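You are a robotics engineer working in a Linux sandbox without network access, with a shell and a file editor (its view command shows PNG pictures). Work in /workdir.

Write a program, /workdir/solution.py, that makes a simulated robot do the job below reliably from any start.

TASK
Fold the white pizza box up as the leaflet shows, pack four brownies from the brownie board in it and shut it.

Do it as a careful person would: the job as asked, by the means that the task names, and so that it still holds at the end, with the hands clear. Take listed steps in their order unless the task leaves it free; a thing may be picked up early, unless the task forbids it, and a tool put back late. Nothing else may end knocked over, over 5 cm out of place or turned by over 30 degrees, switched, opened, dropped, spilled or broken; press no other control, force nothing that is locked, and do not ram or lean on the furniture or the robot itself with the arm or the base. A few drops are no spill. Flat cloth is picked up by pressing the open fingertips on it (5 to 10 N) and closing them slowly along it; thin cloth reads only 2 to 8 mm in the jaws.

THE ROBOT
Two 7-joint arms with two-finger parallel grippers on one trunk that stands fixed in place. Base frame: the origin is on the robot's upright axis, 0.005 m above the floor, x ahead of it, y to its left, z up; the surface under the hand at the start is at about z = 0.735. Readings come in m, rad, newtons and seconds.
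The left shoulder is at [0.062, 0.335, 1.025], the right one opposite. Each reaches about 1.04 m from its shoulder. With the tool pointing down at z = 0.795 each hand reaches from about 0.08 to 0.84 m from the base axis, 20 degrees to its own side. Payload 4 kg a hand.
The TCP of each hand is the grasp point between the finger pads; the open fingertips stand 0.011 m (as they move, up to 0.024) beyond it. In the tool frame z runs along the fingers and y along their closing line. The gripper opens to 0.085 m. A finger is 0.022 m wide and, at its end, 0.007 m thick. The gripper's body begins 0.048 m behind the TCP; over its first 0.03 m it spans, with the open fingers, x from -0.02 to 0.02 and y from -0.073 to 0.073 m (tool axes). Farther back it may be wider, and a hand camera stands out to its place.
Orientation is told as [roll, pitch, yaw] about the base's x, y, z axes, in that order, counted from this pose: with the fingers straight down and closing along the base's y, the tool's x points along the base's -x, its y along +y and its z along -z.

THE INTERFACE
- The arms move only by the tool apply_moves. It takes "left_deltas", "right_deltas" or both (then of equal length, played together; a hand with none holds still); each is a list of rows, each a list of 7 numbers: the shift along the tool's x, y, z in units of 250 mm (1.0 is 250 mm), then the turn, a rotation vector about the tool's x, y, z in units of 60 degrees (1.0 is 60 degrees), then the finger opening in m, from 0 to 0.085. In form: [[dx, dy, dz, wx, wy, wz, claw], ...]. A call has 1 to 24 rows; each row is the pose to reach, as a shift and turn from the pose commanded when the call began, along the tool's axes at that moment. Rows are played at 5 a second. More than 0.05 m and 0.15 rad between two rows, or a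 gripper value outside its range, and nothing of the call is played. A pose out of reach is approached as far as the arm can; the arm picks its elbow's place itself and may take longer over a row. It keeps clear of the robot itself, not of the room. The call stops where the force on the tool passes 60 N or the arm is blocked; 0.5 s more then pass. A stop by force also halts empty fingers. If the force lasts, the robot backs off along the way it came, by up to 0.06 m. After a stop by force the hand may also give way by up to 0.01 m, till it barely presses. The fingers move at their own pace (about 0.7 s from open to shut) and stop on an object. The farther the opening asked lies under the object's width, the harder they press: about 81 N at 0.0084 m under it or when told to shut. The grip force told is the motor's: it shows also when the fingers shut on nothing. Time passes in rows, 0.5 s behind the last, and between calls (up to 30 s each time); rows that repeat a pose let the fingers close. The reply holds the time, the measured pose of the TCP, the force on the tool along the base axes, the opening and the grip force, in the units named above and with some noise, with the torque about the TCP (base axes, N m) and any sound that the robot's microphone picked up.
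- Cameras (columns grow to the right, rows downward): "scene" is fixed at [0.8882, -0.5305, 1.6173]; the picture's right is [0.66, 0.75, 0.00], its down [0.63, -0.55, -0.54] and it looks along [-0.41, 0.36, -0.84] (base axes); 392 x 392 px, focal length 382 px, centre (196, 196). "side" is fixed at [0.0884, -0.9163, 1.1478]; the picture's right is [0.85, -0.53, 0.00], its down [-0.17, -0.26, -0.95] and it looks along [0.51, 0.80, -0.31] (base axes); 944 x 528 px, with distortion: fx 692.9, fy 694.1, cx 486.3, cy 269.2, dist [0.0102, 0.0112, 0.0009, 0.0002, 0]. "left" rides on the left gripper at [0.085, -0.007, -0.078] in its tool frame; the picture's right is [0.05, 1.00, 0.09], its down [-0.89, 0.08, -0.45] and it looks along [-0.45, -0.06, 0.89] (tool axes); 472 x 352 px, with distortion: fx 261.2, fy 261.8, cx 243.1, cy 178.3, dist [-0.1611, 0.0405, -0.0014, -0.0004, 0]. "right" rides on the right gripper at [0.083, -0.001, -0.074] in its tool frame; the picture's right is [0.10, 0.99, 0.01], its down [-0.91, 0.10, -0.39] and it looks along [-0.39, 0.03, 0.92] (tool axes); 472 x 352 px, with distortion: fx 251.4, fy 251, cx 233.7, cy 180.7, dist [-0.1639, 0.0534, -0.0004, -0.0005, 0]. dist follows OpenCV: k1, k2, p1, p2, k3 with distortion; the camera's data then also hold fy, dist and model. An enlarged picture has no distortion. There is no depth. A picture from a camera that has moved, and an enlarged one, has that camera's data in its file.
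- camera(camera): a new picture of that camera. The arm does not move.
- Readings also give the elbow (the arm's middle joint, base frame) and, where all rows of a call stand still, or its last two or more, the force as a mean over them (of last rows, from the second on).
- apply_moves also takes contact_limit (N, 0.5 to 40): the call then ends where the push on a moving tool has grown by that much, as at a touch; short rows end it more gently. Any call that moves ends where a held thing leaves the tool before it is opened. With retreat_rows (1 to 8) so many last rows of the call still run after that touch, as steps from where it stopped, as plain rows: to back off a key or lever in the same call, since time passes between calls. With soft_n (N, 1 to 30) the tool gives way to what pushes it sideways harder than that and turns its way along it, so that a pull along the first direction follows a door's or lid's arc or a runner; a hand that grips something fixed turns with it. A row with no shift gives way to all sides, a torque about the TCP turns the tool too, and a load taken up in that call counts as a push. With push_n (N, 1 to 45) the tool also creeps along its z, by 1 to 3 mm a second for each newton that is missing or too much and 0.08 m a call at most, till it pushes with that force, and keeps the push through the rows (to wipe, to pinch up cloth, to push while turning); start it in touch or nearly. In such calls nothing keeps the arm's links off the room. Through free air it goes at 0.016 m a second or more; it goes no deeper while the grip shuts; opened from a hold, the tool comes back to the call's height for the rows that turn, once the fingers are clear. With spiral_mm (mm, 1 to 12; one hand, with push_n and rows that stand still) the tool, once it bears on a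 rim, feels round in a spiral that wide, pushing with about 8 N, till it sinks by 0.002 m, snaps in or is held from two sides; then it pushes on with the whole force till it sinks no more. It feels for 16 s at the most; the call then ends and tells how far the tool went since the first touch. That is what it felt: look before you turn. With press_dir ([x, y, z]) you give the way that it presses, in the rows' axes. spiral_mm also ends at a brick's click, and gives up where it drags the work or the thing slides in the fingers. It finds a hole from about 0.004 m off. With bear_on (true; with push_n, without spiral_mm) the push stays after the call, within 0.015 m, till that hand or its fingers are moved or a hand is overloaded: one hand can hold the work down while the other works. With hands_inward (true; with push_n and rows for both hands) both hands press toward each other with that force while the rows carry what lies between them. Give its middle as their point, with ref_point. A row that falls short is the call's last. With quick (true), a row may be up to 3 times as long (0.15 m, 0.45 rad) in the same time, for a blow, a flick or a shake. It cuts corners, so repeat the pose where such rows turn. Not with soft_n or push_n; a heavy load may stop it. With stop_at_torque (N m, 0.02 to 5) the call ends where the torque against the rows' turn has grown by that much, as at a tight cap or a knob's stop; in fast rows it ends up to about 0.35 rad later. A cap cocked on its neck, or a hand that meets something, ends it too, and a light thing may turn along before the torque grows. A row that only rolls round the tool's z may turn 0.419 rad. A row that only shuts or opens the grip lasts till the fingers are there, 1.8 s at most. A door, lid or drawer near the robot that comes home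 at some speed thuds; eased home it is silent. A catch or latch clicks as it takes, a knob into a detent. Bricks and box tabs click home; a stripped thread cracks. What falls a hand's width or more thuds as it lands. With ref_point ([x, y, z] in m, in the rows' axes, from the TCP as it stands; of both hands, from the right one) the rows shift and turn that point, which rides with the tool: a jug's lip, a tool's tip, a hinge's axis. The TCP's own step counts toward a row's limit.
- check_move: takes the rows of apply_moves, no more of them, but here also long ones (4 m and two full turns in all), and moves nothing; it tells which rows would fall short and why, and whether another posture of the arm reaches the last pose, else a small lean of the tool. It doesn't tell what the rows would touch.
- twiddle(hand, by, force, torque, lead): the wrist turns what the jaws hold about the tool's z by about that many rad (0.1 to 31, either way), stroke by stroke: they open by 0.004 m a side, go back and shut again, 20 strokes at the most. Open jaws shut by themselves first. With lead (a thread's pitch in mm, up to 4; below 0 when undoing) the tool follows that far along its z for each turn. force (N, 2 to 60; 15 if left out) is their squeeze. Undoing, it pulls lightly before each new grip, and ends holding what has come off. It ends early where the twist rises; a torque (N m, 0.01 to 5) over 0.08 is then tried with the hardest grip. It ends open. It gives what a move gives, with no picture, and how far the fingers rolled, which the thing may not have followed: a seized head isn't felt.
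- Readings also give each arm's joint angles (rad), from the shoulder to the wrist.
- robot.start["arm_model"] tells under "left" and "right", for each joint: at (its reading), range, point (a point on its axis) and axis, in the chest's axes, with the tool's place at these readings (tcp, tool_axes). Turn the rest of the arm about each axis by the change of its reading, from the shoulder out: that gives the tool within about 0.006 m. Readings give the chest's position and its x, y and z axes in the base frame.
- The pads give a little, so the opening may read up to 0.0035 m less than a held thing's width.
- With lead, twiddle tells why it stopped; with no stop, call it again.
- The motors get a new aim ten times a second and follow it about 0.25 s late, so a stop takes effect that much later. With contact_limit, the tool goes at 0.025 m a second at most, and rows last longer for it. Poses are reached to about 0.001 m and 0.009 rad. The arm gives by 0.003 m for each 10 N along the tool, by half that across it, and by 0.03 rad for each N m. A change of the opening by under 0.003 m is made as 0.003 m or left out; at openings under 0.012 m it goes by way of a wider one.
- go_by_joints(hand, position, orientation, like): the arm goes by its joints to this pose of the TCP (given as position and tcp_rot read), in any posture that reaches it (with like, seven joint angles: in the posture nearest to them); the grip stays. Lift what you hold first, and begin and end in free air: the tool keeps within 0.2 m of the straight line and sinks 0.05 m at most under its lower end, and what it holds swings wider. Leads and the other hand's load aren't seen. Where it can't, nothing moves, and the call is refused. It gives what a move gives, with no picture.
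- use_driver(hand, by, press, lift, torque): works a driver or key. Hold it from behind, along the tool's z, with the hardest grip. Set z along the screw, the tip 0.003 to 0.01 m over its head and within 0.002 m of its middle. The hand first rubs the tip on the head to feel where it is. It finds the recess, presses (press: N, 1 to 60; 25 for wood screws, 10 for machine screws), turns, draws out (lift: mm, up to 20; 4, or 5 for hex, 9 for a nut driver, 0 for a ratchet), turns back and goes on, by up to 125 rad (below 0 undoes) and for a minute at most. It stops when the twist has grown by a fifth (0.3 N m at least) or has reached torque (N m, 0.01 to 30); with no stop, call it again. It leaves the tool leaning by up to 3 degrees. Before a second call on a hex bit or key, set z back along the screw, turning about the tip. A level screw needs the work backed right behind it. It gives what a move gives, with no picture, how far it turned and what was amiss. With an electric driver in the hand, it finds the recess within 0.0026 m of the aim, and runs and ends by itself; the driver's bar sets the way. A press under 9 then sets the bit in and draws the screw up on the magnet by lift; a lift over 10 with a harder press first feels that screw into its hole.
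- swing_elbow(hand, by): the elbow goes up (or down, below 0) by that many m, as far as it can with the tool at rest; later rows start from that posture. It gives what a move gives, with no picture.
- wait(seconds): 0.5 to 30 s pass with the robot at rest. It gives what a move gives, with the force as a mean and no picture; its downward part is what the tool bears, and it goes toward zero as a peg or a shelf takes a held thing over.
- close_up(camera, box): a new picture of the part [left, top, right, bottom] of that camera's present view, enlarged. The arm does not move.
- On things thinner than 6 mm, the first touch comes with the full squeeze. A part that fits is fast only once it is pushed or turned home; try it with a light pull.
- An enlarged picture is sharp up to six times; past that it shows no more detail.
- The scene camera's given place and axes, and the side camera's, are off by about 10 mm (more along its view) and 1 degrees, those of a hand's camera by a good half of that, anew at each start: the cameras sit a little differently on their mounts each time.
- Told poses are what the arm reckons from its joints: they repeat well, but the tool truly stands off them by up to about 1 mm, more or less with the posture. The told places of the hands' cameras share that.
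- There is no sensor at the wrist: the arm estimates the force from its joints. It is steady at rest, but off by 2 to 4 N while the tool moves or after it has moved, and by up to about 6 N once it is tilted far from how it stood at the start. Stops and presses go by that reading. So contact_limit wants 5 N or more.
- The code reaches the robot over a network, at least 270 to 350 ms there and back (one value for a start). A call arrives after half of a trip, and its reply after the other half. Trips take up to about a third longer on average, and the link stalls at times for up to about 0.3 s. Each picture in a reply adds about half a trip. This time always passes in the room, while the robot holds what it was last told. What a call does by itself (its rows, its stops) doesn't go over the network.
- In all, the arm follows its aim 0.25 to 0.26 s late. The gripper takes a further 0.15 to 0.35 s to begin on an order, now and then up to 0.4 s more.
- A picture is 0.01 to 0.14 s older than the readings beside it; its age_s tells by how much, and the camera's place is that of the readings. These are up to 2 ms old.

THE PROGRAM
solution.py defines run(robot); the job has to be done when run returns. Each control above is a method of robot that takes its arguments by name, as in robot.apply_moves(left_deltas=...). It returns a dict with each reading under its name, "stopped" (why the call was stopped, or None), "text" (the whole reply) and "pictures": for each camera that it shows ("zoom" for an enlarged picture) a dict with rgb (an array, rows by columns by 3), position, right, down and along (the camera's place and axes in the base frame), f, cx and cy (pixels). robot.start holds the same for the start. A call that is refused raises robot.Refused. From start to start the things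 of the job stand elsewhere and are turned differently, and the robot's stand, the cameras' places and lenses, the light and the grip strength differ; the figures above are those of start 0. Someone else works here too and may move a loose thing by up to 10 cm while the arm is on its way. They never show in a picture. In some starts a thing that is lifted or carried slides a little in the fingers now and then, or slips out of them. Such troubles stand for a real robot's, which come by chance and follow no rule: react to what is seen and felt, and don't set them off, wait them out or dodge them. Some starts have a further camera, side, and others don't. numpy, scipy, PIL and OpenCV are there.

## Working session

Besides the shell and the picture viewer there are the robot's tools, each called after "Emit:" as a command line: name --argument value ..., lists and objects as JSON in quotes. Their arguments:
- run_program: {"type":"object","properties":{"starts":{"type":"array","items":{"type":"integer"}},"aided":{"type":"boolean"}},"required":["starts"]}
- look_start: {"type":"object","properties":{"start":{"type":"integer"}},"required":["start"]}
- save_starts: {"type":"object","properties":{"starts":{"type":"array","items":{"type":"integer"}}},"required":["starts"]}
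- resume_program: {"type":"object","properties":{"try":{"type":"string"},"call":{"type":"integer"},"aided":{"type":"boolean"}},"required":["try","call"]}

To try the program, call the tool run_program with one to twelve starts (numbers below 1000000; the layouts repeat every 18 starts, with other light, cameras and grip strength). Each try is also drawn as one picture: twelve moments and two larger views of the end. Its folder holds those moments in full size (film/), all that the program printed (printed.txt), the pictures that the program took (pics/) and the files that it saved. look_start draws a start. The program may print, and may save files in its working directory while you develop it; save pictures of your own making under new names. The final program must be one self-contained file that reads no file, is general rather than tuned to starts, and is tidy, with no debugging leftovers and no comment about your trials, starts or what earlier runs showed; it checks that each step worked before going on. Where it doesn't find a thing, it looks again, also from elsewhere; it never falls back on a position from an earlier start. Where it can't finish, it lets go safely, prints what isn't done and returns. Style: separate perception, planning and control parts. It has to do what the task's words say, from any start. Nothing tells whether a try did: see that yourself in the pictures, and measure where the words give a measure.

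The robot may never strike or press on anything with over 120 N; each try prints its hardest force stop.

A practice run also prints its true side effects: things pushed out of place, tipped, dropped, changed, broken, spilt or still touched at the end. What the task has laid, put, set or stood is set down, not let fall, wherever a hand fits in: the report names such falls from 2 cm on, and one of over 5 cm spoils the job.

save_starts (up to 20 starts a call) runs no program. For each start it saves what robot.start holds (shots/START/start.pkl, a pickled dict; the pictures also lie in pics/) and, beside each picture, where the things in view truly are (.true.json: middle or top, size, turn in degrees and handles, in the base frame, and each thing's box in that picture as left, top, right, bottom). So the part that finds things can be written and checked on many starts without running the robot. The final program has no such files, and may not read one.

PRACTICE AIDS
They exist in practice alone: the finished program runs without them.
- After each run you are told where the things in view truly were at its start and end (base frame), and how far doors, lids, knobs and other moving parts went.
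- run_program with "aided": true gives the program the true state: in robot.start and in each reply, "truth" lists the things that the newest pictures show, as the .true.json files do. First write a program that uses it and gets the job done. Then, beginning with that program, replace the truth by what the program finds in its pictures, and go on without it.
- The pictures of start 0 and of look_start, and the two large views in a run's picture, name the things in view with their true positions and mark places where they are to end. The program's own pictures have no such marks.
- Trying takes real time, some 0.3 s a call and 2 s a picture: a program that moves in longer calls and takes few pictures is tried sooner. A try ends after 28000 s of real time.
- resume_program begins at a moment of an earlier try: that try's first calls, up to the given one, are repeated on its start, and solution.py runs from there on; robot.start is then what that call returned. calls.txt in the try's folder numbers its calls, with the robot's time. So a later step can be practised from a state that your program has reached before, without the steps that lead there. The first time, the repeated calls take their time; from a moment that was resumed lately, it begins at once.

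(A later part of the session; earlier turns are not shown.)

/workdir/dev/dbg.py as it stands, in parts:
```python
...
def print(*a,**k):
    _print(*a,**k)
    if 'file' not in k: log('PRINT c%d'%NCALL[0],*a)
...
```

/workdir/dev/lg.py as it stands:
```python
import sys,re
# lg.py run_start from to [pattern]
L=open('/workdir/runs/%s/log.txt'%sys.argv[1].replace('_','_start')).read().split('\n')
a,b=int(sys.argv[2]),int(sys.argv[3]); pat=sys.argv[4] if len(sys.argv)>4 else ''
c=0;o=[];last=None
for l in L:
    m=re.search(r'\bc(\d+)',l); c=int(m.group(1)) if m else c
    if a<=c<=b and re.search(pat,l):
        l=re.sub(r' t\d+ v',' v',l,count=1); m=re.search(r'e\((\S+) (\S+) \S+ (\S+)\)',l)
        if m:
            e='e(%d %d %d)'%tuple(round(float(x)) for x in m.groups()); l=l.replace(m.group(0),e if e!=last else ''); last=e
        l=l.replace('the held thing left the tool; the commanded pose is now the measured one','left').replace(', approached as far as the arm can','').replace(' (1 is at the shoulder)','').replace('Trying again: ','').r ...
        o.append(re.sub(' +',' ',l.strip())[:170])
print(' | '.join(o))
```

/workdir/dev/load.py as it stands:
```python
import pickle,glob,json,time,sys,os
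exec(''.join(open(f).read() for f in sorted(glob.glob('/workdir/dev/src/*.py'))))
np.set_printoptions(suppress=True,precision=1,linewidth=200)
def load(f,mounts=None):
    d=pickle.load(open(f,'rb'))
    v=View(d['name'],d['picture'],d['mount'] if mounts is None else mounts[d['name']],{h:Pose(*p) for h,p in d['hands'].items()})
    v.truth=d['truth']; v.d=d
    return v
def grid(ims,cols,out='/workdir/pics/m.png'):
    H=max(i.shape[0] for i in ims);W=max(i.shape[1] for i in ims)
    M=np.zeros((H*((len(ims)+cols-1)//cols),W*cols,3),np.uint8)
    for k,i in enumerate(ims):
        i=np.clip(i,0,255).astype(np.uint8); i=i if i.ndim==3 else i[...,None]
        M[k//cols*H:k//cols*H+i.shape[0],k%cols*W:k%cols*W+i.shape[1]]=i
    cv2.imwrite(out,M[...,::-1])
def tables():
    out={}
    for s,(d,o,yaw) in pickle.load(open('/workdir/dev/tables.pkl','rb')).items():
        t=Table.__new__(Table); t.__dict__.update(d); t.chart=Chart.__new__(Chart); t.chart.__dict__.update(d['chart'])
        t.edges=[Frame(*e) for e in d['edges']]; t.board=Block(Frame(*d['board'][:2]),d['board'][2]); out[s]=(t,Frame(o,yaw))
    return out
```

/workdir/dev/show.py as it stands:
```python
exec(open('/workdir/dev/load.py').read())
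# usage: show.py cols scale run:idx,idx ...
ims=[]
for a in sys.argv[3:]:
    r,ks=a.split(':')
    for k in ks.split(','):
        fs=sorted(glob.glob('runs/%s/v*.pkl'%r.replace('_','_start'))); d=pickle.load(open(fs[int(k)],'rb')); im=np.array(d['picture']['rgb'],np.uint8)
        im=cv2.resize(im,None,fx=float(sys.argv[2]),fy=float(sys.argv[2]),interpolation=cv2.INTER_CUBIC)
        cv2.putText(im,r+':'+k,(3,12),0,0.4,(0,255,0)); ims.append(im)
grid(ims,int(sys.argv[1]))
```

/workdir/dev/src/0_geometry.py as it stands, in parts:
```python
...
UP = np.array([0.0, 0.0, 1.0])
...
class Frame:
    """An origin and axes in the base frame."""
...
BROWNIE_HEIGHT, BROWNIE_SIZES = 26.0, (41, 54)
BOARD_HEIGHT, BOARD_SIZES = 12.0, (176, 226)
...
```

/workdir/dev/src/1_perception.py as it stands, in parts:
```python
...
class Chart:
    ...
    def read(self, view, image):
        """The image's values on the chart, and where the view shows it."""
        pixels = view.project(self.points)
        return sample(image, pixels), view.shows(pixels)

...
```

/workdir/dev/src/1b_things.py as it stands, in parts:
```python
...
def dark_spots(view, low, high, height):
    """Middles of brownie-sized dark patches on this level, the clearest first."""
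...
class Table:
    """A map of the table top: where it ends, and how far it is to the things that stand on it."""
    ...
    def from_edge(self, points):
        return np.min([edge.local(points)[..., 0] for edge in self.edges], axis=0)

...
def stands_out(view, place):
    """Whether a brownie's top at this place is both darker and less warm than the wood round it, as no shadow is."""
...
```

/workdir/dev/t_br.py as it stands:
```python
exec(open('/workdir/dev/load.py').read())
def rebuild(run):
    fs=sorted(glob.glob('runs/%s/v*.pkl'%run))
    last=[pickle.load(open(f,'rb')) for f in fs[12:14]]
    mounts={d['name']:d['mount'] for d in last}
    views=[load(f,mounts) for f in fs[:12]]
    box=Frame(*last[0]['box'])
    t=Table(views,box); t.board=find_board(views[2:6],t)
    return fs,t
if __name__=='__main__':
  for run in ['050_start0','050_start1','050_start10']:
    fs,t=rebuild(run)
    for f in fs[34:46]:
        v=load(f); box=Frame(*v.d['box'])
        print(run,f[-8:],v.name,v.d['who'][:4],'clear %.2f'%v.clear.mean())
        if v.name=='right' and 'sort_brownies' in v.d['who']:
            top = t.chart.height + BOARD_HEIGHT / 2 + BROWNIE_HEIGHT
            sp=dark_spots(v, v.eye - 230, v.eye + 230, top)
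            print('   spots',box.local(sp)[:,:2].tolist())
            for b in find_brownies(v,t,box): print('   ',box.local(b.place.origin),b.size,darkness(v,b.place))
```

```bash
cd /workdir; sed -n '/def take/,/def pack(/p' runs/081_start2/solution.py; grep -n -A8 'def feels_grip' runs/081_start2/solution.py; for r in runs/081_* runs/080_* runs/07[0-9]_*; do [ -f $r/log.txt ] && grep -q ' take ' $r/log.txt && echo "$r $(grep -E ' take | feels_grip ' $r/log.txt | head -14 | sed -E 's/.* take sq([0-9.-]+).*/| q\1/; s/.* feels_grip ([0-9.]*)[^(]*\(([0-9-]+),([0-9-]+),([0-9-]+) y[0-9-]+ s([0-9.]+)\/([0-9]+).*/\4:\5\/\6/' | tr '\n' ' ')"; done | cut -c1-260
```

```text
    def take(self, place, size):
        """Closes the fingers in one go, only just onto the soft brownie, and gives their opening."""
        self.arms.move(right=[brownie_pose(place, BROWNIE_HEIGHT + 8, size + 15)] * 3)
        self.arms.move(12, right=[brownie_pose(place, 0, size + 15)])
        for squeeze in (2.2, 3.6, 5.0):
            self.arms.move(right=[brownie_pose(place, 0, size + 8)] * 4)
            self.arms.move(right=[brownie_pose(place, 0, size - squeeze)])
            self.arms.move(right=[brownie_pose(place, 0, size - squeeze)] * 9)
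            if self.arms.feels_grip("right"):
                return size - squeeze
        raise Failure("the fingers find no brownie")

    def expect_held(self):
        if not self.arms.feels_grip("right"):
            raise Failure("the brownie isn't in the fingers")

    def pack_one(self, brownie, berth):
        place = self.close_in(brownie)
        size = np.median(self.brownie_sizes) + 2.5
        opening = self.take(place, size)
        height = self.box.origin[2] + CARRYING_HEIGHT - place.origin[2]
        self.arms.move(10, right=[brownie_pose(place, height, opening)])
        self.expect_held()
        self.arms.move(25, right=carrying_way(self.arms.commanded["right"], self.box, berth))
        self.expect_held()
        self.arms.play("right", laying_strokes(self.box, berth, opening))
        self.arms.move(right=[self.arms.commanded["right"].opened(size + 6)] * 3)
        self.clear("right")

    def pack(self):
1261:    def feels_grip(self, hand):
1262-        """Whether the fingers press on something, however lightly."""
1263-        self.readings = readings = []
1264-        for _ in range(5):
1265-            self.wait(0.5)
1266-            readings.append(self.reply[hand + "_grip_force"])
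1267-        return np.mean(readings) > 0.35
1268-
1269-    def look(self, camera):
runs/081_start1 14:41.8/45 | q2.6 14:41.8/45 13:41.8/45 14:42.8/45 | q1.6 14:42.5/45 13:42.8/45 13:43.2/45 | q1.2 12:43.2/45 12:43.2/45 13:42.5/45 | q1.7 
runs/081_start13 15:46.7/48 | q2.0 15:46.7/48 15:46.7/48 | q1.8 15:46.7/48 15:46.7/48 15:46.7/48 | q1.8 15:46.7/48 14:46.7/48 15:46.7/48 | q1.8 15:46.7/48 
runs/081_start14 14:47.6/50 | q1.6 15:47.6/50 14:47.6/50 14:47.6/50 | q1.8 15:47.6/50 14:47.6/50 13:47.6/50 | q1.8 14:47.6/50 14:47.6/50 14:47.6/50 | q1.8 
runs/081_start16 14:42.8/45 | q2.1 14:42.8/45 14:42.8/45 14:42.8/45 | q2.1 14:42.8/45 14:42.8/45 14:42.8/45 | q2.1 13:42.8/45 14:42.8/45 14:42.8/45 | q2.1 
runs/081_start17 15:47.7/48 | q1.3 10:47.7/48 -23:46.8/48 15:47.3/48 | q1.7 -1:46.8/48 16:45.6/48 | q3.4 1:45.6/48 
runs/081_start2 16:46.4/48 | q2.1 -19:46.4/48 16:46.4/48 | q2.1 -20:46.4/48 16:46.4/48 | q2.1 -19:46.4/48 15:46.7/48 | q1.8 -20:46.4/48 16:46.4/48 | q2.1 
runs/081_start3 12:46.7/49 | q1.8 11:46.7/49 12:46.7/49 13:46.7/49 | q1.8 12:46.7/49 12:46.7/49 13:47.1/49 | q1.4 11:46.7/49 12:46.7/49 12:46.7/49 | q2.0 
runs/081_start5 14:46.4/48 | q1.9 12:46.4/48 10:46.4/48 14:46.4/48 | q2.1 13:46.4/48 13:46.4/48 14:46.4/48 | q2.1 13:46.7/48 13:46.4/48 14:46.4/48 | q2.1 
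runs/081_start9 14:45.0/46 | q1.7 14:45.0/46 15:45.0/46 13:45.0/46 | q1.7 14:45.0/46 13:45.0/46 14:45.3/46 | q1.4 14:45.3/46 14:45.3/46 14:45.0/46 | q1.7 
```

```bash
cd /workdir; ls runs/100_start7 | grep -v '^v[0-9]'; cat runs/100_start7/printed.txt | tail -5; for s in 6 16 10 12 15 17 0 1 11; do echo "== $s"; python3 dev/lg.py 100_$s 250 480 'take|grip_force|PRINT|!' | sed -E 's/c[0-9]+ v[0-9]+ //g; s/grip_force //g; s/ y-?[01] / /g; s/ t0//g; s/e\([-0-9 ]*\)//g; s/PRINT c[0-9]+ the brownie//g' | cut -c1-1100; done
```

```text
calls.txt
film
film.png
log.txt
pics
printed.txt
solution.py
The box is folded, packed and shut.
== 6
3.1(-1,-6,16 s44.1/48)  | take sq3.5 (-1,-2,13 s47.6/48) | 2.7(-1,-5,16 s43.7/48) | 2.5(-1,-5,15 s43.7/48) | 1.2(-1,-4,16 s44.3/48) | 5.5(0,-3,16 s38.0/48) | take sq9.6 (0,0,13 s47.6/48) | 5.5(-1,-3,16 s37.6/48) | 4.9(-1,-3,15 s37.6/48) | 3.3(0,-4,16 s43.7/48) | take sq3.9 (-1,-2,13 s47.6/48) | 2.4(-1,-5,16 s43.3/48) | 2.5(-1,-5,15 s43.3/48) | 2.7(0,-3,16 s44.1/48) | ! c381 stopped in row 9 (right hand): left | 5.3(0,-4,16 s40.7/48) | take sq6.9 (1,-1,13 s47.6/48) | 1.4(0,-4,16 s40.7/48) | 1.4(-1,-5,16 s40.7/48) | ! c411 stopped in row 3 (right hand): the force on the tool passed its limit at 60 N (the readings are from after the stop); the commanded pose is now the measured one | PRINT c411 an arm was stopped: stopped in row 3 (right hand): the force on the tool passed its limit at 60 N (the readings are from after the stop); the commanded pose is | PRINT c448 Stopped: the lid isn't shut. Not done: shutting the box.
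== 16
! c251 stopped in row 6 (left hand): left | 0.8(0,-3,16 s41.7/45)  | 4.8(0,-3,16 s38.4/45) | take sq6.2 (1,0,13 s44.6/45) | 5.0(0,-4,16 s38.1/45) | 4.4(0,-3,16 s38.1/45) | 3.3(0,-3,16 s41.7/45) | take sq3.2 (0,0,13 s44.9/45) | 2.2(0,-3,16 s41.1/45) | ! c326 stopped in row 14 (right hand): left | 0.1(-69,-5,-30 s40.5/45) | 0.1(-69,-4,-30 s40.5/45) |  isn't in the fingers. | 2.3(1,-2,16 s41.1/45) | 3.1(0,-1,16 s38.8/45) | take sq6.1 (0,1,13 s44.9/45) | 2.5(0,-2,16 s38.8/45) | 2.9(-1,-1,16 s38.8/45) | 2.4(0,-3,16 s41.1/45) | ! c385 stopped in row 7 (right hand): left | 2.3(0,-3,16 s38.4/45) | take sq6.5 (0,0,13 s44.9/45) | 1.9(0,-3,16 s38.1/45) | 2.1(-1,-2,17 s38.1/45) |  isn't where it was. |  isn't where it was. |  isn't where it was. |  isn't where it was. |  isn't where it was. |  isn't where it was.
== 10
2.5(-1,-2,15 s46.0/50)  | 2.9(-1,-2,15 s41.2/50) | take sq9.1 (-2,1,14 s50.3/50) | 1.6(0,-2,16 s41.2/50) | 1.9(0,-2,16 s41.2/50) | 0.8(-1,-2,16 s47.1/50) | 2.3(0,-1,15 s41.6/50) | take sq9.2 (0,2,14 s50.8/50) | 1.0(-1,-2,16 s41.6/50) | 1.8(0,-2,16 s41.6/50) | 3.4(0,-2,15 s46.0/50) | take sq4.8 (1,1,14 s50.8/50) | 0.6(0,-1,13 s45.6/50 t1) | 0.7(0,-1,2 s45.6/50 t1) | 0.1(-1,58,-29 s45.2/50) | 0.1(-1,58,-29 s45.2/50) |  isn't in the fingers. | 4.6(0,-2,15 s45.6/50) | take sq5.2 (1,0,14 s50.8/50) | 0.9(-1,-2,15 s44.8/50) | 0.9(0,-2,15 s44.8/50) |  isn't where it was. | 3.1(-1,-1,16 s46.0/50)  | take sq4.8 (0,0,14 s50.8/50) | 0.1(-1,-1,11 s45.6/50) | 0.7(0,-2,4 s45.6/50) | 0.6(-1,-8,-9 y3 s45.6/50 t16)  | 0.2(-1,-13,-31 y5 s45.2/50) |  isn't in the fingers. | 3.3(-1,2,16 s46.0/50)  | take sq4.8 (0,4,14 s50.8/50) | 0.3(0,2,14 s45.6/50) | 0.7(0,2,5 s45.6/50 t2) | 0.8(-1,-6,-8 s45.6/50 t20)  | 0.2(-3,-14,-32 s45.2/50) |  isn't in the fingers.
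== 12
0.8(1,-3,15 s43.9/48)  | 4.8(1,-3,15 s38.5/48) | take sq8.9 (1,0,13 s47.4/48) | 0.0(-1,-5,-21 s40.8/48) | 0.0(-1,-5,-21 s40.8/48) |  isn't in the fingers. | 5.0(0,-2,15 s42.4/48)  | take sq5.2 (0,1,13 s47.6/48) | 1.1(0,-2,15 s42.1/48) | 1.7(0,-2,16 s42.1/48) | 4.2(0,-6,15 s43.7/48)  | take sq3.9 (-1,-2,13 s47.6/48) | 1.2(0,-6,15 s42.9/48) | 1.1(-1,-6,15 s42.9/48) | 4.5(0,-5,15 s43.7/48)  | take sq3.9 (1,-2,13 s47.6/48) | 1.2(-1,-5,15 s42.9/48) | 1.3(0,-5,15 s42.9/48) | 2.6(0,-3,15 s42.9/48)  | 3.1(0,-4,15 s38.5/48) | take sq9.1 (1,-1,13 s47.6/48) | 2.3(0,-3,15 s38.5/48) | 2.6(0,-4,15 s38.5/48) | ! c432 stopped in row 4 (right hand): left | PRINT c443 The box is folded,packed and shut.
== 15
5.0(0,-3,15 s45.2/48)  | take sq3.5 (0,0,13 s48.7/48) | 2.4(0,-3,16 s44.4/48) | 2.2(1,-3,15 s44.4/48) | 4.6(1,-2,15 s43.6/48) | take sq4.9 (1,-1,13 s48.5/48) | 0.1(1,-3,-19 s45.6/48) | 0.1(1,-3,-19 s45.6/48) |  isn't in the fingers. | 1.0(1,-3,15 s45.2/48) | ! c354 stopped in row 6 (right hand): left | 3.8(0,-3,15 s41.3/48) | take sq7.2 (0,0,13 s48.5/48) | 3.3(0,-3,16 s40.8/48) | 2.8(1,-2,15 s40.8/48) | 3.2(0,-3,15 s44.4/48) | take sq4.1 (0,0,13 s48.5/48) | 2.1(1,-4,16 s44.4/48) | 2.6(0,-3,16 s44.0/48) | 3.5(1,-3,15 s44.4/48) | take sq4.1 (0,0,13 s48.5/48) | 1.9(1,-3,15 s44.0/48) | 1.8(1,-3,16 s44.0/48) | PRINT c427 the box isn't found again. | PRINT c441 the box isn't found again. | PRINT c455 the box isn't found again. | PRINT c469 the box isn't found again.
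== 17
! c251 stopped in row 6 (left hand): left | 3.4(0,-1,16 s45.6/48)  | take sq3.4 (-1,1,15 s49.0/48) | 0.1(0,-2,15 s44.1/48) | 0.5(0,-2,10 s44.1/48) | ! c299 stopped in row 23 (right hand): left | 0.1(0,-83,-32 s45.6/48 t180)  | 0.1(0,-83,-32 s45.6/48 t180) |  isn't in the fingers. | 3.5(0,-2,17 s45.1/48)  | take sq3.9 (0,1,15 s49.0/48) | 0.8(0,-2,15 s44.1/48) | 0.8(1,-2,13 s44.1/48 t1) | 0.5(0,-2,9 s43.7/48) | 0.8(-1,-2,6 s44.3/48) | ! c350 stopped in row 3 (right hand): left | 2.7(0,-2,17 s45.6/48)  | 1.8(1,-2,17 s40.7/48) | 2.0(0,-2,16 s39.7/48) | take sq9.3 (0,1,15 s49.0/48) | 1.1(0,-2,16 s39.7/48) | 1.6(0,-2,17 s39.7/48) | 3.8(0,-2,16 s44.3/48) | take sq4.7 (1,0,15 s49.0/48) | 0.1(1,-2,-20 s46.0/48) | 0.0(1,-2,-20 s46.0/48) |  isn't in the fingers. | 1.0(0,-3,17 s45.1/48) | 1.0(0,-3,16 s41.6/48) | 1.6(0,-3,16 s39.3/48) | take sq9.7 (3,0,15 s49.0/48) | 1.2(0,-2,17 s39.3/48) | 1.6(0,-3,17 s39.3/48) |  isn't where it was. |  isn't where it was.
== 0
1.6(0,-5,16 s41.6/46)  | 2.7(1,-5,16 s38.0/46) | take sq8.5 (-1,-1,13 s46.5/46) | 2.4(1,-5,15 s38.0/46) | 2.1(0,-4,15 s38.0/46) | 1.5(0,-5,16 s41.6/46) | 2.4(1,-5,16 s38.0/46) | take sq8.7 (1,-1,13 s46.7/46) | 2.0(0,-5,16 s38.0/46) | 1.6(0,-5,16 s38.0/46) | 1.8(0,-5,16 s41.6/46) | 2.4(0,-5,16 s38.0/46) | take sq8.7 (-1,-1,13 s46.7/46) | 2.2(0,-5,16 s38.0/46) | 2.3(0,-5,15 s38.0/46) | 2.1(1,-3,16 s41.6/46) | 2.4(0,-3,16 s38.0/46) | take sq8.5 (-1,0,13 s46.5/46) | 1.9(0,-3,16 s38.0/46) | 2.1(1,-3,16 s38.0/46) | ! c431 stopped in row 4 (right hand): left | PRINT c442 The box is folded,packed and shut.
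== 1
2.7(0,-4,14 s40.3/45)  | 2.7(0,-4,14 s37.1/45) | take sq7.3 (-1,-3,13 s44.4/45) | 2.1(-1,-5,14 s37.1/45) | 2.4(0,-4,15 s37.1/45) | ! c328 stopped in row 3 (right hand): left | 2.0(0,-6,14 s40.7/45) | 2.6(-1,-6,15 s37.1/45) | take sq7.3 (-1,-4,13 s44.4/45) | 2.3(0,-7,14 s37.1/45) | 2.3(0,-7,15 s37.1/45) | 1.5(0,-4,14 s40.7/45) | 3.1(0,-4,14 s37.1/45) | take sq7.3 (0,-2,12 s44.4/45) | 3.2(0,-4,15 s36.7/45) | 3.3(0,-4,14 s36.7/45) | 1.9(0,-5,14 s40.0/45) | 3.0(0,-5,14 s37.1/45) | take sq7.3 (0,-3,12 s44.4/45) | 2.6(0,-5,14 s37.1/45) | 2.6(0,-5,14 s37.1/45) | ! c443 stopped in row 3 (right hand): left | PRINT c454 The box is folded,packed and shut.
== 11
1.0(1,-2,16 s46.0/48)  | 1.2(0,-2,16 s40.5/48) | 2.3(0,-1,16 s39.1/48) | take sq9.6 (3,2,14 s48.7/48) | 1.4(1,-1,16 s38.8/48) | 1.8(1,-1,16 s38.8/48) | 2.2(0,-3,16 s45.6/48) | 1.5(0,-3,16 s40.9/48) | 2.1(0,-2,17 s39.5/48) | take sq9.5 (2,1,14 s49.0/48) | 1.2(1,-2,16 s39.1/48) | 1.3(1,-3,16 s39.1/48) | 2.8(0,-4,16 s44.1/48) | 1.1(0,-4,17 s40.1/48) | 2.4(0,-4,16 s38.8/48) | take sq9.7 (1,0,14 s48.5/48) | 2.0(0,-4,17 s38.8/48) | 2.2(0,-4,17 s38.8/48) | 1.7(0,-1,16 s45.6/48) | 1.7(0,-1,17 s39.5/48) | 2.1(0,-1,16 s39.1/48) | take sq9.6 (3,1,14 s48.7/48) | 1.7(0,-1,17 s39.1/48) | 1.1(0,-1,16 s39.1/48) | ! c441 right hand out of reach: row 5 (row 5: the arm would meet the other arm; short by 0.003 m and 0.052 rad) | ! c443 stopped in row 7 (right hand): left | PRINT c448 the lid isn't shut. | ! c468 right hand out of reach: row 5 (row 5: the arm would meet the other arm; short by 0.003 m and 0.052 rad) | PRINT c474 Stopped: the lid isn't shut. Not done: shutting the box.
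```

```bash
cd /workdir; for s in 16 17 10; do python3 dev/lg.py 100_$s 380 470 'close_in|PRINT' | cut -c1-600; done; sed -n '1,60p' dev/src/0_geometry.py | grep -n -E '=' | head -40; grep -n -E '^[A-Z_, ]+ = ' dev/src/1_perception.py dev/src/2c_places.py | cut -c1-200
```

```text
c406 v85 close_in (-1,3,21 y-21 s50.6/45 t13)(0,4,21 y-1 s46.5/45 t13) e(0 0 0) | PRINT c406 the brownie isn't where it was. | c419 v90 close_in (-3,2,21 y-28 s49.7/45 t13)(-1,4,21 y0 s46.9/45 t13) | PRINT c419 the brownie isn't where it was. | c432 v95 close_in (0,0,21 y-28 s53.3/45 t13)(0,1,21 y-2 s46.9/45 t13) | PRINT c432 the brownie isn't where it was. | c445 v100 close_in (4,2,21 y-31 s47.8/45 t13)(-3,6,21 y-1 s42.4/45 t13) | PRINT c445 the brownie isn't where it was. | c458 v105 close_in (-1,1,21 y-28 s52.8/45 t13)(-1,4,21 y-1 s46.9/45 t13) | PRINT c458 the brownie isn't where it was.
c400 v84 close_in (1,1,15 y2 s46.5/48 t0)(1,1,15 y1 s46.5/48 t0) e(1 0 0) | PRINT c413 the brownie isn't in the fingers. | c426 v89 close_in (0,1,15 y3 s46.0/48 t0)(0,1,15 y1 s46.5/48 t0) | c465 v95 close_in (-47,6,14 y1 s53.3/48 t180)(-43,4,14 y0 s41.0/48 t180) | PRINT c465 the brownie isn't where it was.
c400 v85 close_in (5,35,14 y3 s45.6/50 t0)(18,45,14 y2 s44.2/50 t0) e(-1 0 0) BW=23 L=36 | PRINT c400 the brownie isn't where it was. | c415 v91 close_in (-2,0,14 y-1 s48.7/50 t0)(-1,0,14 y-1 s47.8/50 t0) e(-1 -1 0) | PRINT c433 the brownie isn't in the fingers. | c460 v101 close_in (-1,0,14 y0 s48.3/50 t0)(-4,4,14 y0 s41.0/50 t0) e(-1 0 0)
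22:HANDS = ("left", "right")
23:OTHER = {"left": "right", "right": "left"}
24:BOTH = (-1, 1)
25:TOOL_DOWN = np.diag([-1.0, 1.0, -1.0])
26:UP = np.array([0.0, 0.0, 1.0])
37:def wrap(angle, period=360):
47:    i, j = {"x": (1, 2), "y": (2, 0), "z": (0, 1)}[axis]
48:    matrix = np.eye(3)
49:    matrix[i, i] = matrix[j, j] = cosd(angle)
50:    matrix[j, i] = sind(angle)
51:    matrix[i, j] = -matrix[j, i]
dev/src/1_perception.py:21:FLAT_PARTS = {"front": (FRONT_CUT, CARD, BOTH), "lid": (LID_CUT, CARD, BOTH),
dev/src/1_perception.py:23:FLAT_BLANK = edges(*FLAT_PARTS.values())
dev/src/1_perception.py:24:TRAY_PARTS = {"front rim": ([(0, -78.6), (80, -78.6)], RIM, BOTH), "side rims": ([(86, -68), (86, 68)], RIM, BOTH),
dev/src/1_perception.py:26:FRONT_RIM = edges(TRAY_PARTS["front rim"])
dev/src/1_perception.py:27:BACK_RIM = edges(([(80, 79), (0, 79)], RIM, BOTH))
dev/src/1_perception.py:193:MOUNT_DOUBT = np.array([6, 6, 9, 0.7, 0.7, 0.7])
dev/src/2c_places.py:39:TRAY_STANCES = (stances([(0, -25)], (-90, -120, -60), 20) + stances([(25, 0)], (0, -30), 20)
dev/src/2c_places.py:41:FRONT_WORK = Work("right", [front_lift_strokes, front_roll_strokes],
dev/src/2c_places.py:43:FLAP_WORK = Work("left", [flap_grasp_strokes, flap_turn_strokes], TRAY_STANCES)
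dev/src/2c_places.py:44:SHUTTING_WORK = Work("right", [lambda box: [stroke for hand, stroke in shutting_turns(box) if hand == "right"]], [])
dev/src/2c_places.py:45:PACKING_WORK = Work("right", [partial(laying_strokes, berth=berth, opening=40) for berth in BERTHS], [])
dev/src/2c_places.py:131:TRAY_GRIPS = [WallGrip("right", 0, 3.5 - END_Y, 31, camera, 3 * CARD) for camera in (180, 0)]
```

```bash
cd /workdir; python3 dev/show.py 3 0.9 100_16:83,84 100_17:93,94 100_10:83,84; sed -n '1,20p' dev/src/1_perception.py; sed -n '1,60p' dev/src/2c_places.py; sed -n '55,180p' dev/src/0_geometry.py
```

```text
# ----------------------------------------------------------------------- perception

Edges = namedtuple("Edges", "points normals")


def edges(*parts, pitch=5.0):
    """Points along lines given as (corners, height, sides), with normals that point off the card."""
    points, normals = [], []
    for corners, height, sides in parts:
        for a, b in zip(np.array(corners[:-1], float), np.array(corners[1:], float)):
            length = np.linalg.norm(b - a)
            way = (b - a) / length
            for along, side in itertools.product(np.arange(3, length - 2.5, pitch), sides):
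                x, y = a + along * way
                points.append((side * x, y, height))
                normals.append((side * way[1], -way[0], 0))
    return Edges(np.array(points), np.array(normals))




# Where the box has to lie for the folds, and how the other hand holds it down.

Work = namedtuple("Work", "hand parts stances")
Station = namedtuple("Station", "place outline grips")


def stances(spots, headings, lean=25):
    return [(x, y, toward + roll, lean, toward) for (x, y), toward, roll in itertools.product(spots, headings, (0, 180))]


def side_stances(side):
    return stances([(-side * 40, 0)], outward(-side) + np.array([0, -30, 30, -60, 60]))


def near_hand(side):
    return "right" if side > 0 else "left"


def side_work(side, hand, camera):
    return Work(hand, [partial(side_strokes, side=side, camera=camera)], side_stances(side))


def ears_work(side):
    parts = [partial(ear_strokes, side=side, end=end) for end in BOTH] + [partial(upright_strokes, side=side)]
    return Work(near_hand(side), parts, side_stances(side))


def lid_work(*lid):
    return Work("left", [lambda box: lid_lift_strokes(box, *lid), back_wall_strokes], TRAY_STANCES)


def wing_work(side, creased=False):
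    parts = (wing_grasp_strokes, wing_turn_strokes, wing_flatten_strokes, wing_release_strokes)
    return Work("left", [partial(part, side=side) for part in parts[2 * creased:]], TRAY_STANCES)


TRAY_STANCES = (stances([(0, -25)], (-90, -120, -60), 20) + stances([(25, 0)], (0, -30), 20)
                + stances([(28, -10)], [-38], 27))
FRONT_WORK = Work("right", [front_lift_strokes, front_roll_strokes],
                  stances([(0, 45), (-20, 38)], (135, 155)))
FLAP_WORK = Work("left", [flap_grasp_strokes, flap_turn_strokes], TRAY_STANCES)
SHUTTING_WORK = Work("right", [lambda box: [stroke for hand, stroke in shutting_turns(box) if hand == "right"]], [])
PACKING_WORK = Work("right", [partial(laying_strokes, berth=berth, opening=40) for berth in BERTHS], [])


def margin(table, hand, poses, shifts=np.zeros(3)):
    """What is left of reach, of room round the hand and of table under low fingers, for each shift."""
    middles, radii = (np.concatenate(part) for part in zip(*(pose.spheres() for pose in poses)))
    middles = middles + np.asarray(shifts)[..., None, :]
    aloft = 10 * np.maximum(middles[..., 2] - table.chart.height - 15, 0)
    room = np.minimum(table.clearance(middles) - radii + 10, 2 * table.from_edge(middles) + aloft)
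    return np.minimum(reach_margin(hand, poses, shifts), room.min(axis=-1))


def work_margins(table, box, work, shifts=np.zeros(3)):
    """Margins of the working hand, and of the holding hand in each of its stances."""
    poses = poses_of([stroke for part in work.parts for stroke in part(box)])[::2]
    holding = [pressing_pose(box, *stance) for stance in work.stances]
def tip_reach(opening):
    """How far the fingertips stand beyond the TCP at this opening."""
    return np.sqrt(57.15 ** 2 - (opening / 2 - 4.9) ** 2) - 32.5


class Pose(namedtuple("Pose", "tcp axes opening")):
    """Place, axes and finger opening of a hand."""

    @property
    def tips(self):
        return self.tcp + self.axes[:, 2] * tip_reach(self.opening)

    def shifted(self, by):
        return self._replace(tcp=self.tcp + by)

    def opened(self, opening):
        return self._replace(opening=opening)

    def spheres(self, body=True):
        """Middles and radii of spheres that cover the fingers, and the rest of the hand."""
        half, tip = self.opening / 2, tip_reach(self.opening)
        finger = [(half + 5, tip - 8, 14), (half + 8, tip - 28, 16), (half + 20, tip - 52, 24), (48, -66, 27)]
        local = [(0, side * y, z, r) for y, z, r in finger for side in (-1, 1)]
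        if body:
            local += [(0, 0, -z, 52) for z in range(95, 330, 45)] + [(85, 0, -78, 32), (55, 0, -140, 48)]
        local = np.array(local, float)
        return self.tcp + local[:, :3] @ self.axes.T, local[:, 3]


class Frame:
    """An origin and axes in the base frame."""

    def __init__(self, origin=(0, 0, 0), yaw=0.0, axes=None):
        self.origin = np.array(origin, float)
        self.axes = turn("z", yaw) if axes is None else axes

    @property
    def yaw(self):
        return heading(self.axes[:, 0])

    def at(self, points):
        return self.origin + np.asarray(points, float) @ self.axes.T

    def local(self, points):
        return (np.asarray(points, float) - self.origin) @ self.axes

    def sub(self, x, y, z=0.0, yaw=0.0, axes=None):
        return Frame(self.at((x, y, z)), axes=self.axes @ (turn("z", yaw) if axes is None else axes))

    def hand(self, x, y, z, camera, opening=0.0, lean=0.0, toward=0.0, pad=None):
        """Pose with the fingertips at x, y, z and the hand's camera on the heading `camera`.

        The wrist leans by `lean` to the heading `toward`. With `pad`, the point is the
        pad's edge of the finger on that heading instead of the middle between the fingers.
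        """
        axes = self.axes @ turn("z", toward) @ turn("y", lean) @ turn("z", camera - toward + 180) @ TOOL_DOWN
        offset = np.array([0.0, 0.0, tip_reach(opening)])
        if pad is not None:
            offset[1] = np.sign(axes[:, 1] @ self.axes @ (cosd(pad), sind(pad), 0)) * opening / 2
        return Pose(self.at((x, y, z)) - axes @ offset, axes, opening)


def apart(one, other, radius=150):
    """How far two places of one thing differ, with their turn counted at this radius."""
    shift = np.linalg.norm((one.origin - other.origin)[:2])
    return shift + radius * np.radians(abs(wrap(one.yaw - other.yaw)))


class Failure(Exception):
    """A step could not be done."""


# The blank: creases and panels.
CARD = 3.0
SIDE_X, END_Y, EAR_Y, WING_X = 86.5, 76.5, 73.2, 81.7
SIDE, WALL, INNER_WALL, LID, FLAP = 43.5, 43.0, 47.5, 141.8, 35.7
RIM = 45.0

# Cut edges of the blank's right half, from the front to the back.
FRONT_CUT = [(0, -167.8), (29, -167.8), (31, -170.7), (63, -170.7), (65, -167.8), (81, -167.8), (84, -130)]
SIDE_CUT = [(90, -129.4), (118, -129.4), (128, -109), (128, -75), (130, -74),
            (130, 74), (128, 75), (128, 104), (118, 124.2), (95, 124.2)]
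LID_CUT = [(95, 131), (100.5, 135.6), (117.2, 163.6), (117.2, 243), (83, 256.8), (83, 263),
           (77.5, 263), (65.7, 298.2), (0, 298.2)]

# Cut edges of the lid's flaps, out from their creases and along them.
WING_OUTLINE = np.array([(18.8, 16.1), (35.5, 44.1), (35.5, 123.5), (1.3, 137.3)])
FLAP_OUTLINE = np.array([(1.7, -77.5), (36.9, -65.7), (36.9, 0), (36.9, 65.7), (1.7, 77.5)])


def outward(side):
    return 90 - 90 * side


def front_frame(box):
    """On the front wall's crease, with x pointing outward."""
    return box.sub(0, -END_Y, yaw=-90)


def on_inner_wall(wall, bend, along, back=1.5):
    """A point on the inner wall's back, with the front wall at one angle and the inner wall bent by another."""
    angle = wall + bend
    return (WALL * cosd(wall) + along * cosd(angle) + back * sind(angle),
            1.5 + WALL * sind(wall) + along * sind(angle) - back * cosd(angle))


def lid_frame(box, wall, slope):
    """On the lid's crease, with z up the lid and y out of its back; both angles count from lying flat."""
    return box.sub(0, END_Y + WALL * cosd(wall), 1.5 + WALL * sind(wall), axes=turn("x", slope - 90))


def mirrored_outline(corners):
    half = np.array([(x, y, 0) for x, y in corners], float)
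    half = np.vstack([np.linspace(a, b, int(np.linalg.norm(b - a) // 20) + 2)[1:] for a, b in zip(half, half[1:])])
    return np.vstack([half, half[::-1] * (-1, 1, 1)])


BLANK_OUTLINE = mirrored_outline(FRONT_CUT + SIDE_CUT + LID_CUT)
TRAY_OUTLINE = mirrored_outline([(0, -79), (90, -79), (90, 120)] + LID_CUT)


# The other things, with the range of their sides.
BROWNIE_HEIGHT, BROWNIE_SIZES = 26.0, (41, 54)
BOARD_HEIGHT, BOARD_SIZES = 12.0, (176, 226)
STAND_HEIGHT = 280.0
PAD_GIVE = 0.5
```

View /workdir/pics/m.png

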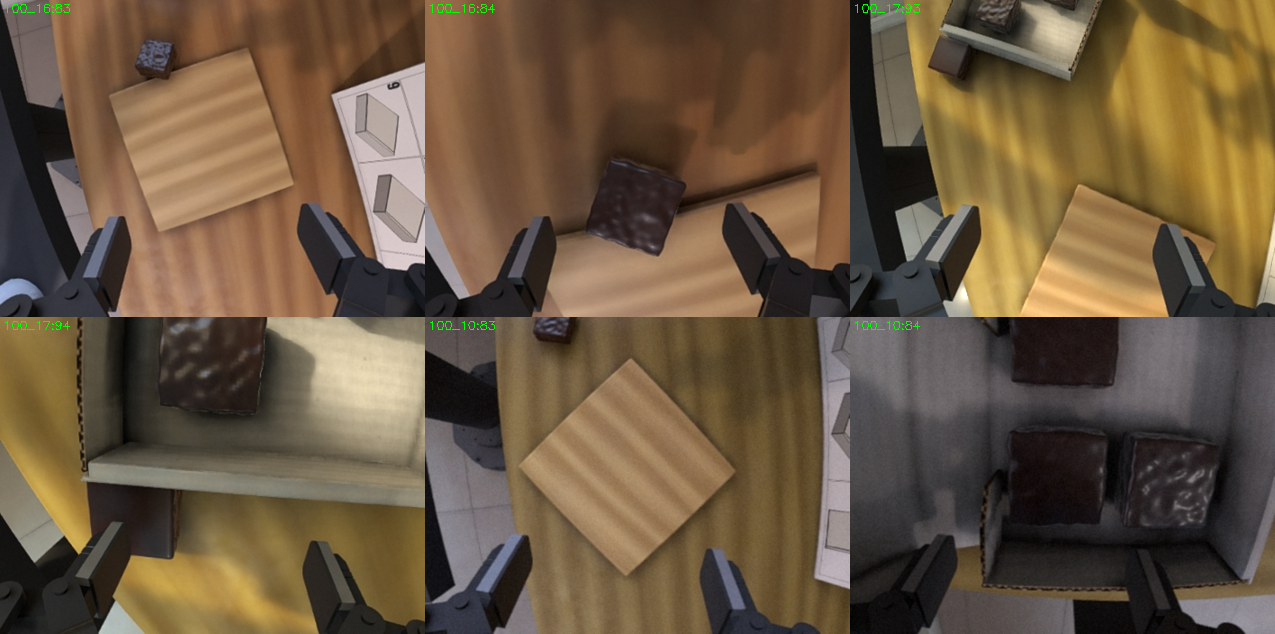

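```bash
cd /workdir; cat > /tmp/a.py <<'E'
__name__='x'
exec(open('/workdir/dev/t_br.py').read())
seen={}
for path in sorted(glob.glob('runs/0[6-9]*_start*')+glob.glob('runs/100_*'))[::-1]:
    s=path.split('start')[1]
    fs=sorted(glob.glob(path+'/v*.pkl'))
    if s in seen or len(fs)<15: continue
    if 'survey' not in pickle.load(open(fs[0],'rb')).get('who',[]): continue
    seen[s]=path
    last=[pickle.load(open(f,'rb')) for f in fs[12:14]]
    mounts={d['name']:d['mount'] for d in last}
    views=[load(f,mounts) for f in fs[:12]]
    t=Table(views,Frame(*last[0]['box']))
    tr=np.unique([x['centre'][:2] for v in views[:6] for x in v.truth if x['name']=='brownie'],axis=0)*1000
    top = t.chart.height + BOARD_HEIGHT + BROWNIE_HEIGHT
    o=[]
    for v in views[2:6]:
        sp=[s for s in dark_spots(v, (200, -650), (800, 600), top) if t.from_edge(s)>25 and stands_out(v, Frame(s - BROWNIE_HEIGHT * UP))]
        o.append(' '.join('%d@%d'%(np.linalg.norm(tr-s[:2],axis=1).min(),np.linalg.norm((s-v.eye)[:2])/10) for s in sp))
    print(path[5:],tr.mean(axis=0).round(),' | '.join(o),flush=True)
pickle.dump(seen,open('/tmp/seen.pkl','wb'))
E
python3 /tmp/a.py
```

```text
100_start7 [ 426. -266.]  | 8@7 8@10 16@19 20@15 | 40@52 | 4@3 4@5 4@9 6@10
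100_start6 [ 515. -145.]  | 5@1 9@10 13@11 11@8 | 17@47 | 5@12 17@20 8@8 22@17
100_start4 [ 488. -288.]  | 9@11 2@12 5@4 11@15 | 18@70 | 3@3 6@5
100_start2 [ 476. -118.]  | 2@12 9@12 7@3 12@17 | 12@44 | 6@13 8@20 2@8 13@22
100_start17 [ 514. -189.]  | 1@3 7@7 11@9 8@6 |  | 6@13 8@5 12@15 12@8
100_start16 [ 445. -149.]  | 2@4 9@16 14@15 7@9 | 25@45 | 8@11 2@9 7@17 16@18
100_start15 [ 517. -208.] 33@40 | 4@4 2@7 4@7 8@8 | 35@48 | 2@5 4@6 5@13 3@14
100_start12 [ 490. -154.]  | 4@9 7@12 10@4 9@12 | 10@48 | 3@6 5@11 7@18 13@18
100_start11 [ 523. -292.]  | 11@7 17@14 9@3 23@15 |  | 2@3 6@13
100_start10 [ 502. -321.]  | 5@13 7@4 19@14 22@18 |  | 4@6 8@3
100_start1 [ 488. -211.]  | 6@6 8@13 6@0 5@8 | 20@55 | 12@11 6@8 10@10
100_start0 [ 426. -343.]  | 11@14 13@14 12@23 23@21 |  | 2@3 2@11 6@7
081_start9 [ 574. -183.]  | 2@8 4@2 4@4 | 11@59 7@62 | 3@9 6@19 9@18 7@12
081_start5 [438. -86.] 13@35 21@31 | 12@12 8@8 23@18 | 11@39 16@40 | 6@10 11@15
081_start3 [ 446. -270.]  | 9@8 5@6 8@14 18@17 |  | 3@6 2@5 9@4 8@9
081_start14 [ 462. -166.]  | 7@3 8@11 7@15 12@7 | 11@58 | 4@13 3@7 8@16 4@14
081_start13 [ 514. -180.] 33@40 | 5@5 12@8 13@9 1@3 | 35@47 41@56 | 5@3 11@15 1@12 19@14
066_start8 [ 421. -173.]  | 10@13 6@4 11@18 13@12 |  | 6@6 6@9 7@16 17@14
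```

```bash
cd /workdir; cat dev/ed.py; sed -n '/^class View/,/^class Chart/p' dev/src/1_perception.py; grep -n -A8 '^def sample' dev/src/*.py
```

```text
def sub(p,a,b):
    p='/workdir/dev/'+p; s=open(p).read(); assert s.count(a)==1,(p,a,s.count(a)); open(p,'w').write(s.replace(a,b))
def between(p,a,b,new):
    p='/workdir/dev/'+p; s=open(p).read(); i=s.index(a); j=s.index(b,i); open(p,'w').write(s[:i]+new+s[j:])
class View:
    """A picture with its camera. `mount` corrects the camera's told place: a shift and a turn."""

    def __init__(self, name, picture, mount, hands):
        self.name, self.mount = name, mount
        self.rgb = np.asarray(picture["rgb"], np.float32)
        self.origin = np.array(picture["position"]) * 1000
        self.axes = np.column_stack([picture[key] for key in ("right", "down", "along")])
        self.focal = np.array([picture["f"], picture.get("fy", picture["f"])])
        self.centre = np.array([picture["cx"], picture["cy"]]) - 0.5
        self.dist = np.array(picture.get("dist", np.zeros(5)), float)
        smooth = cv2.GaussianBlur(self.rgb, (0, 0), 0.7)
        self.blue = smooth[..., 2]
        self.grey = smooth.mean(axis=2)
        self.warmth = np.log((smooth[..., 0] + 6) / (self.blue + 6))
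        self.clear = self.unhidden(hands)

    @property
    def eye(self):
        return self.origin + self.axes @ self.mount[:3]

    def camera_axes(self, mount):
        return self.axes @ Rotation.from_rotvec(np.radians(mount[3:])).as_matrix()

    def project(self, points, mount=None):
        """Pixels of points in the base frame; far off the picture for those it can't show."""
        mount = self.mount if mount is None else mount
        seen = (points - self.origin - self.axes @ mount[:3]) @ self.camera_axes(mount)
        depth = np.maximum(seen[..., 2], 1.0)
        x, y = seen[..., 0] / depth, seen[..., 1] / depth
        k1, k2, p1, p2, k3 = self.dist
        r2 = np.minimum(x * x + y * y, 2.4)
        radial = 1 + r2 * (k1 + r2 * (k2 + r2 * k3))
        skew = 2 * np.clip(p1 * y + p2 * x, -0.01, 0.01)
        bent = np.stack([x * (radial + skew) + p2 * r2, y * (radial + skew) + p1 * r2], axis=-1)
        return bent * self.focal + self.centre

    def rays(self, pixels):
        """Unit vectors in the base frame through these pixels."""
        bent = (np.asarray(pixels, float).reshape(-1, 1, 2) - self.centre) / self.focal
        flat = cv2.undistortPoints(bent, np.eye(3), self.dist).reshape(-1, 2)
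        rays = np.column_stack([flat, np.ones(len(flat))]) @ self.camera_axes(self.mount).T
        return rays / np.linalg.norm(rays, axis=1, keepdims=True)

    def on_level(self, pixels, height):
        rays = self.rays(pixels)
        return self.eye + rays * ((height - self.eye[2]) / np.minimum(rays[:, 2:], -0.05))

    def unhidden(self, hands, step=4):
        """Mask of the pixels that no hand covers."""
        rows, columns = self.grey.shape
        grid = np.stack(np.meshgrid(np.arange(step / 2, columns, step), np.arange(step / 2, rows, step)), axis=-1)
        rays = self.rays(grid)
        clear = np.ones(len(rays), bool)
        for hand, pose in hands.items():
            middles, radii = pose.spheres(body=hand != self.name)
            offsets = middles - self.eye
            along = rays @ offsets.T
            clear &= ~((along > 0) & ((offsets ** 2).sum(axis=1) - along ** 2 < radii ** 2)).any(axis=1)
        coarse = clear.reshape(grid.shape[:2]).astype(np.float32)
        return cv2.resize(coarse, (columns, rows), interpolation=cv2.INTER_NEAREST)

    def shows(self, pixels):
        rows, columns = self.grey.shape
        within = (pixels >= 1).all(axis=-1) & (pixels < (columns - 2, rows - 2)).all(axis=-1)
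        return within & (sample(self.clear, pixels) > 0.5)


class Chart:
dev/src/1_perception.py:30:def sample(image, pixels):
dev/src/1_perception.py-31-    """Values of a one-channel image between its pixels."""
dev/src/1_perception.py-32-    return ndimage.map_coordinates(image, [pixels[..., 1], pixels[..., 0]], order=1, mode="nearest")
dev/src/1_perception.py-33-
dev/src/1_perception.py-34-
dev/src/1_perception.py-35-class View:
dev/src/1_perception.py-36-    """A picture with its camera. `mount` corrects the camera's told place: a shift and a turn."""
dev/src/1_perception.py-37-
dev/src/1_perception.py-38-    def __init__(self, name, picture, mount, hands):
```

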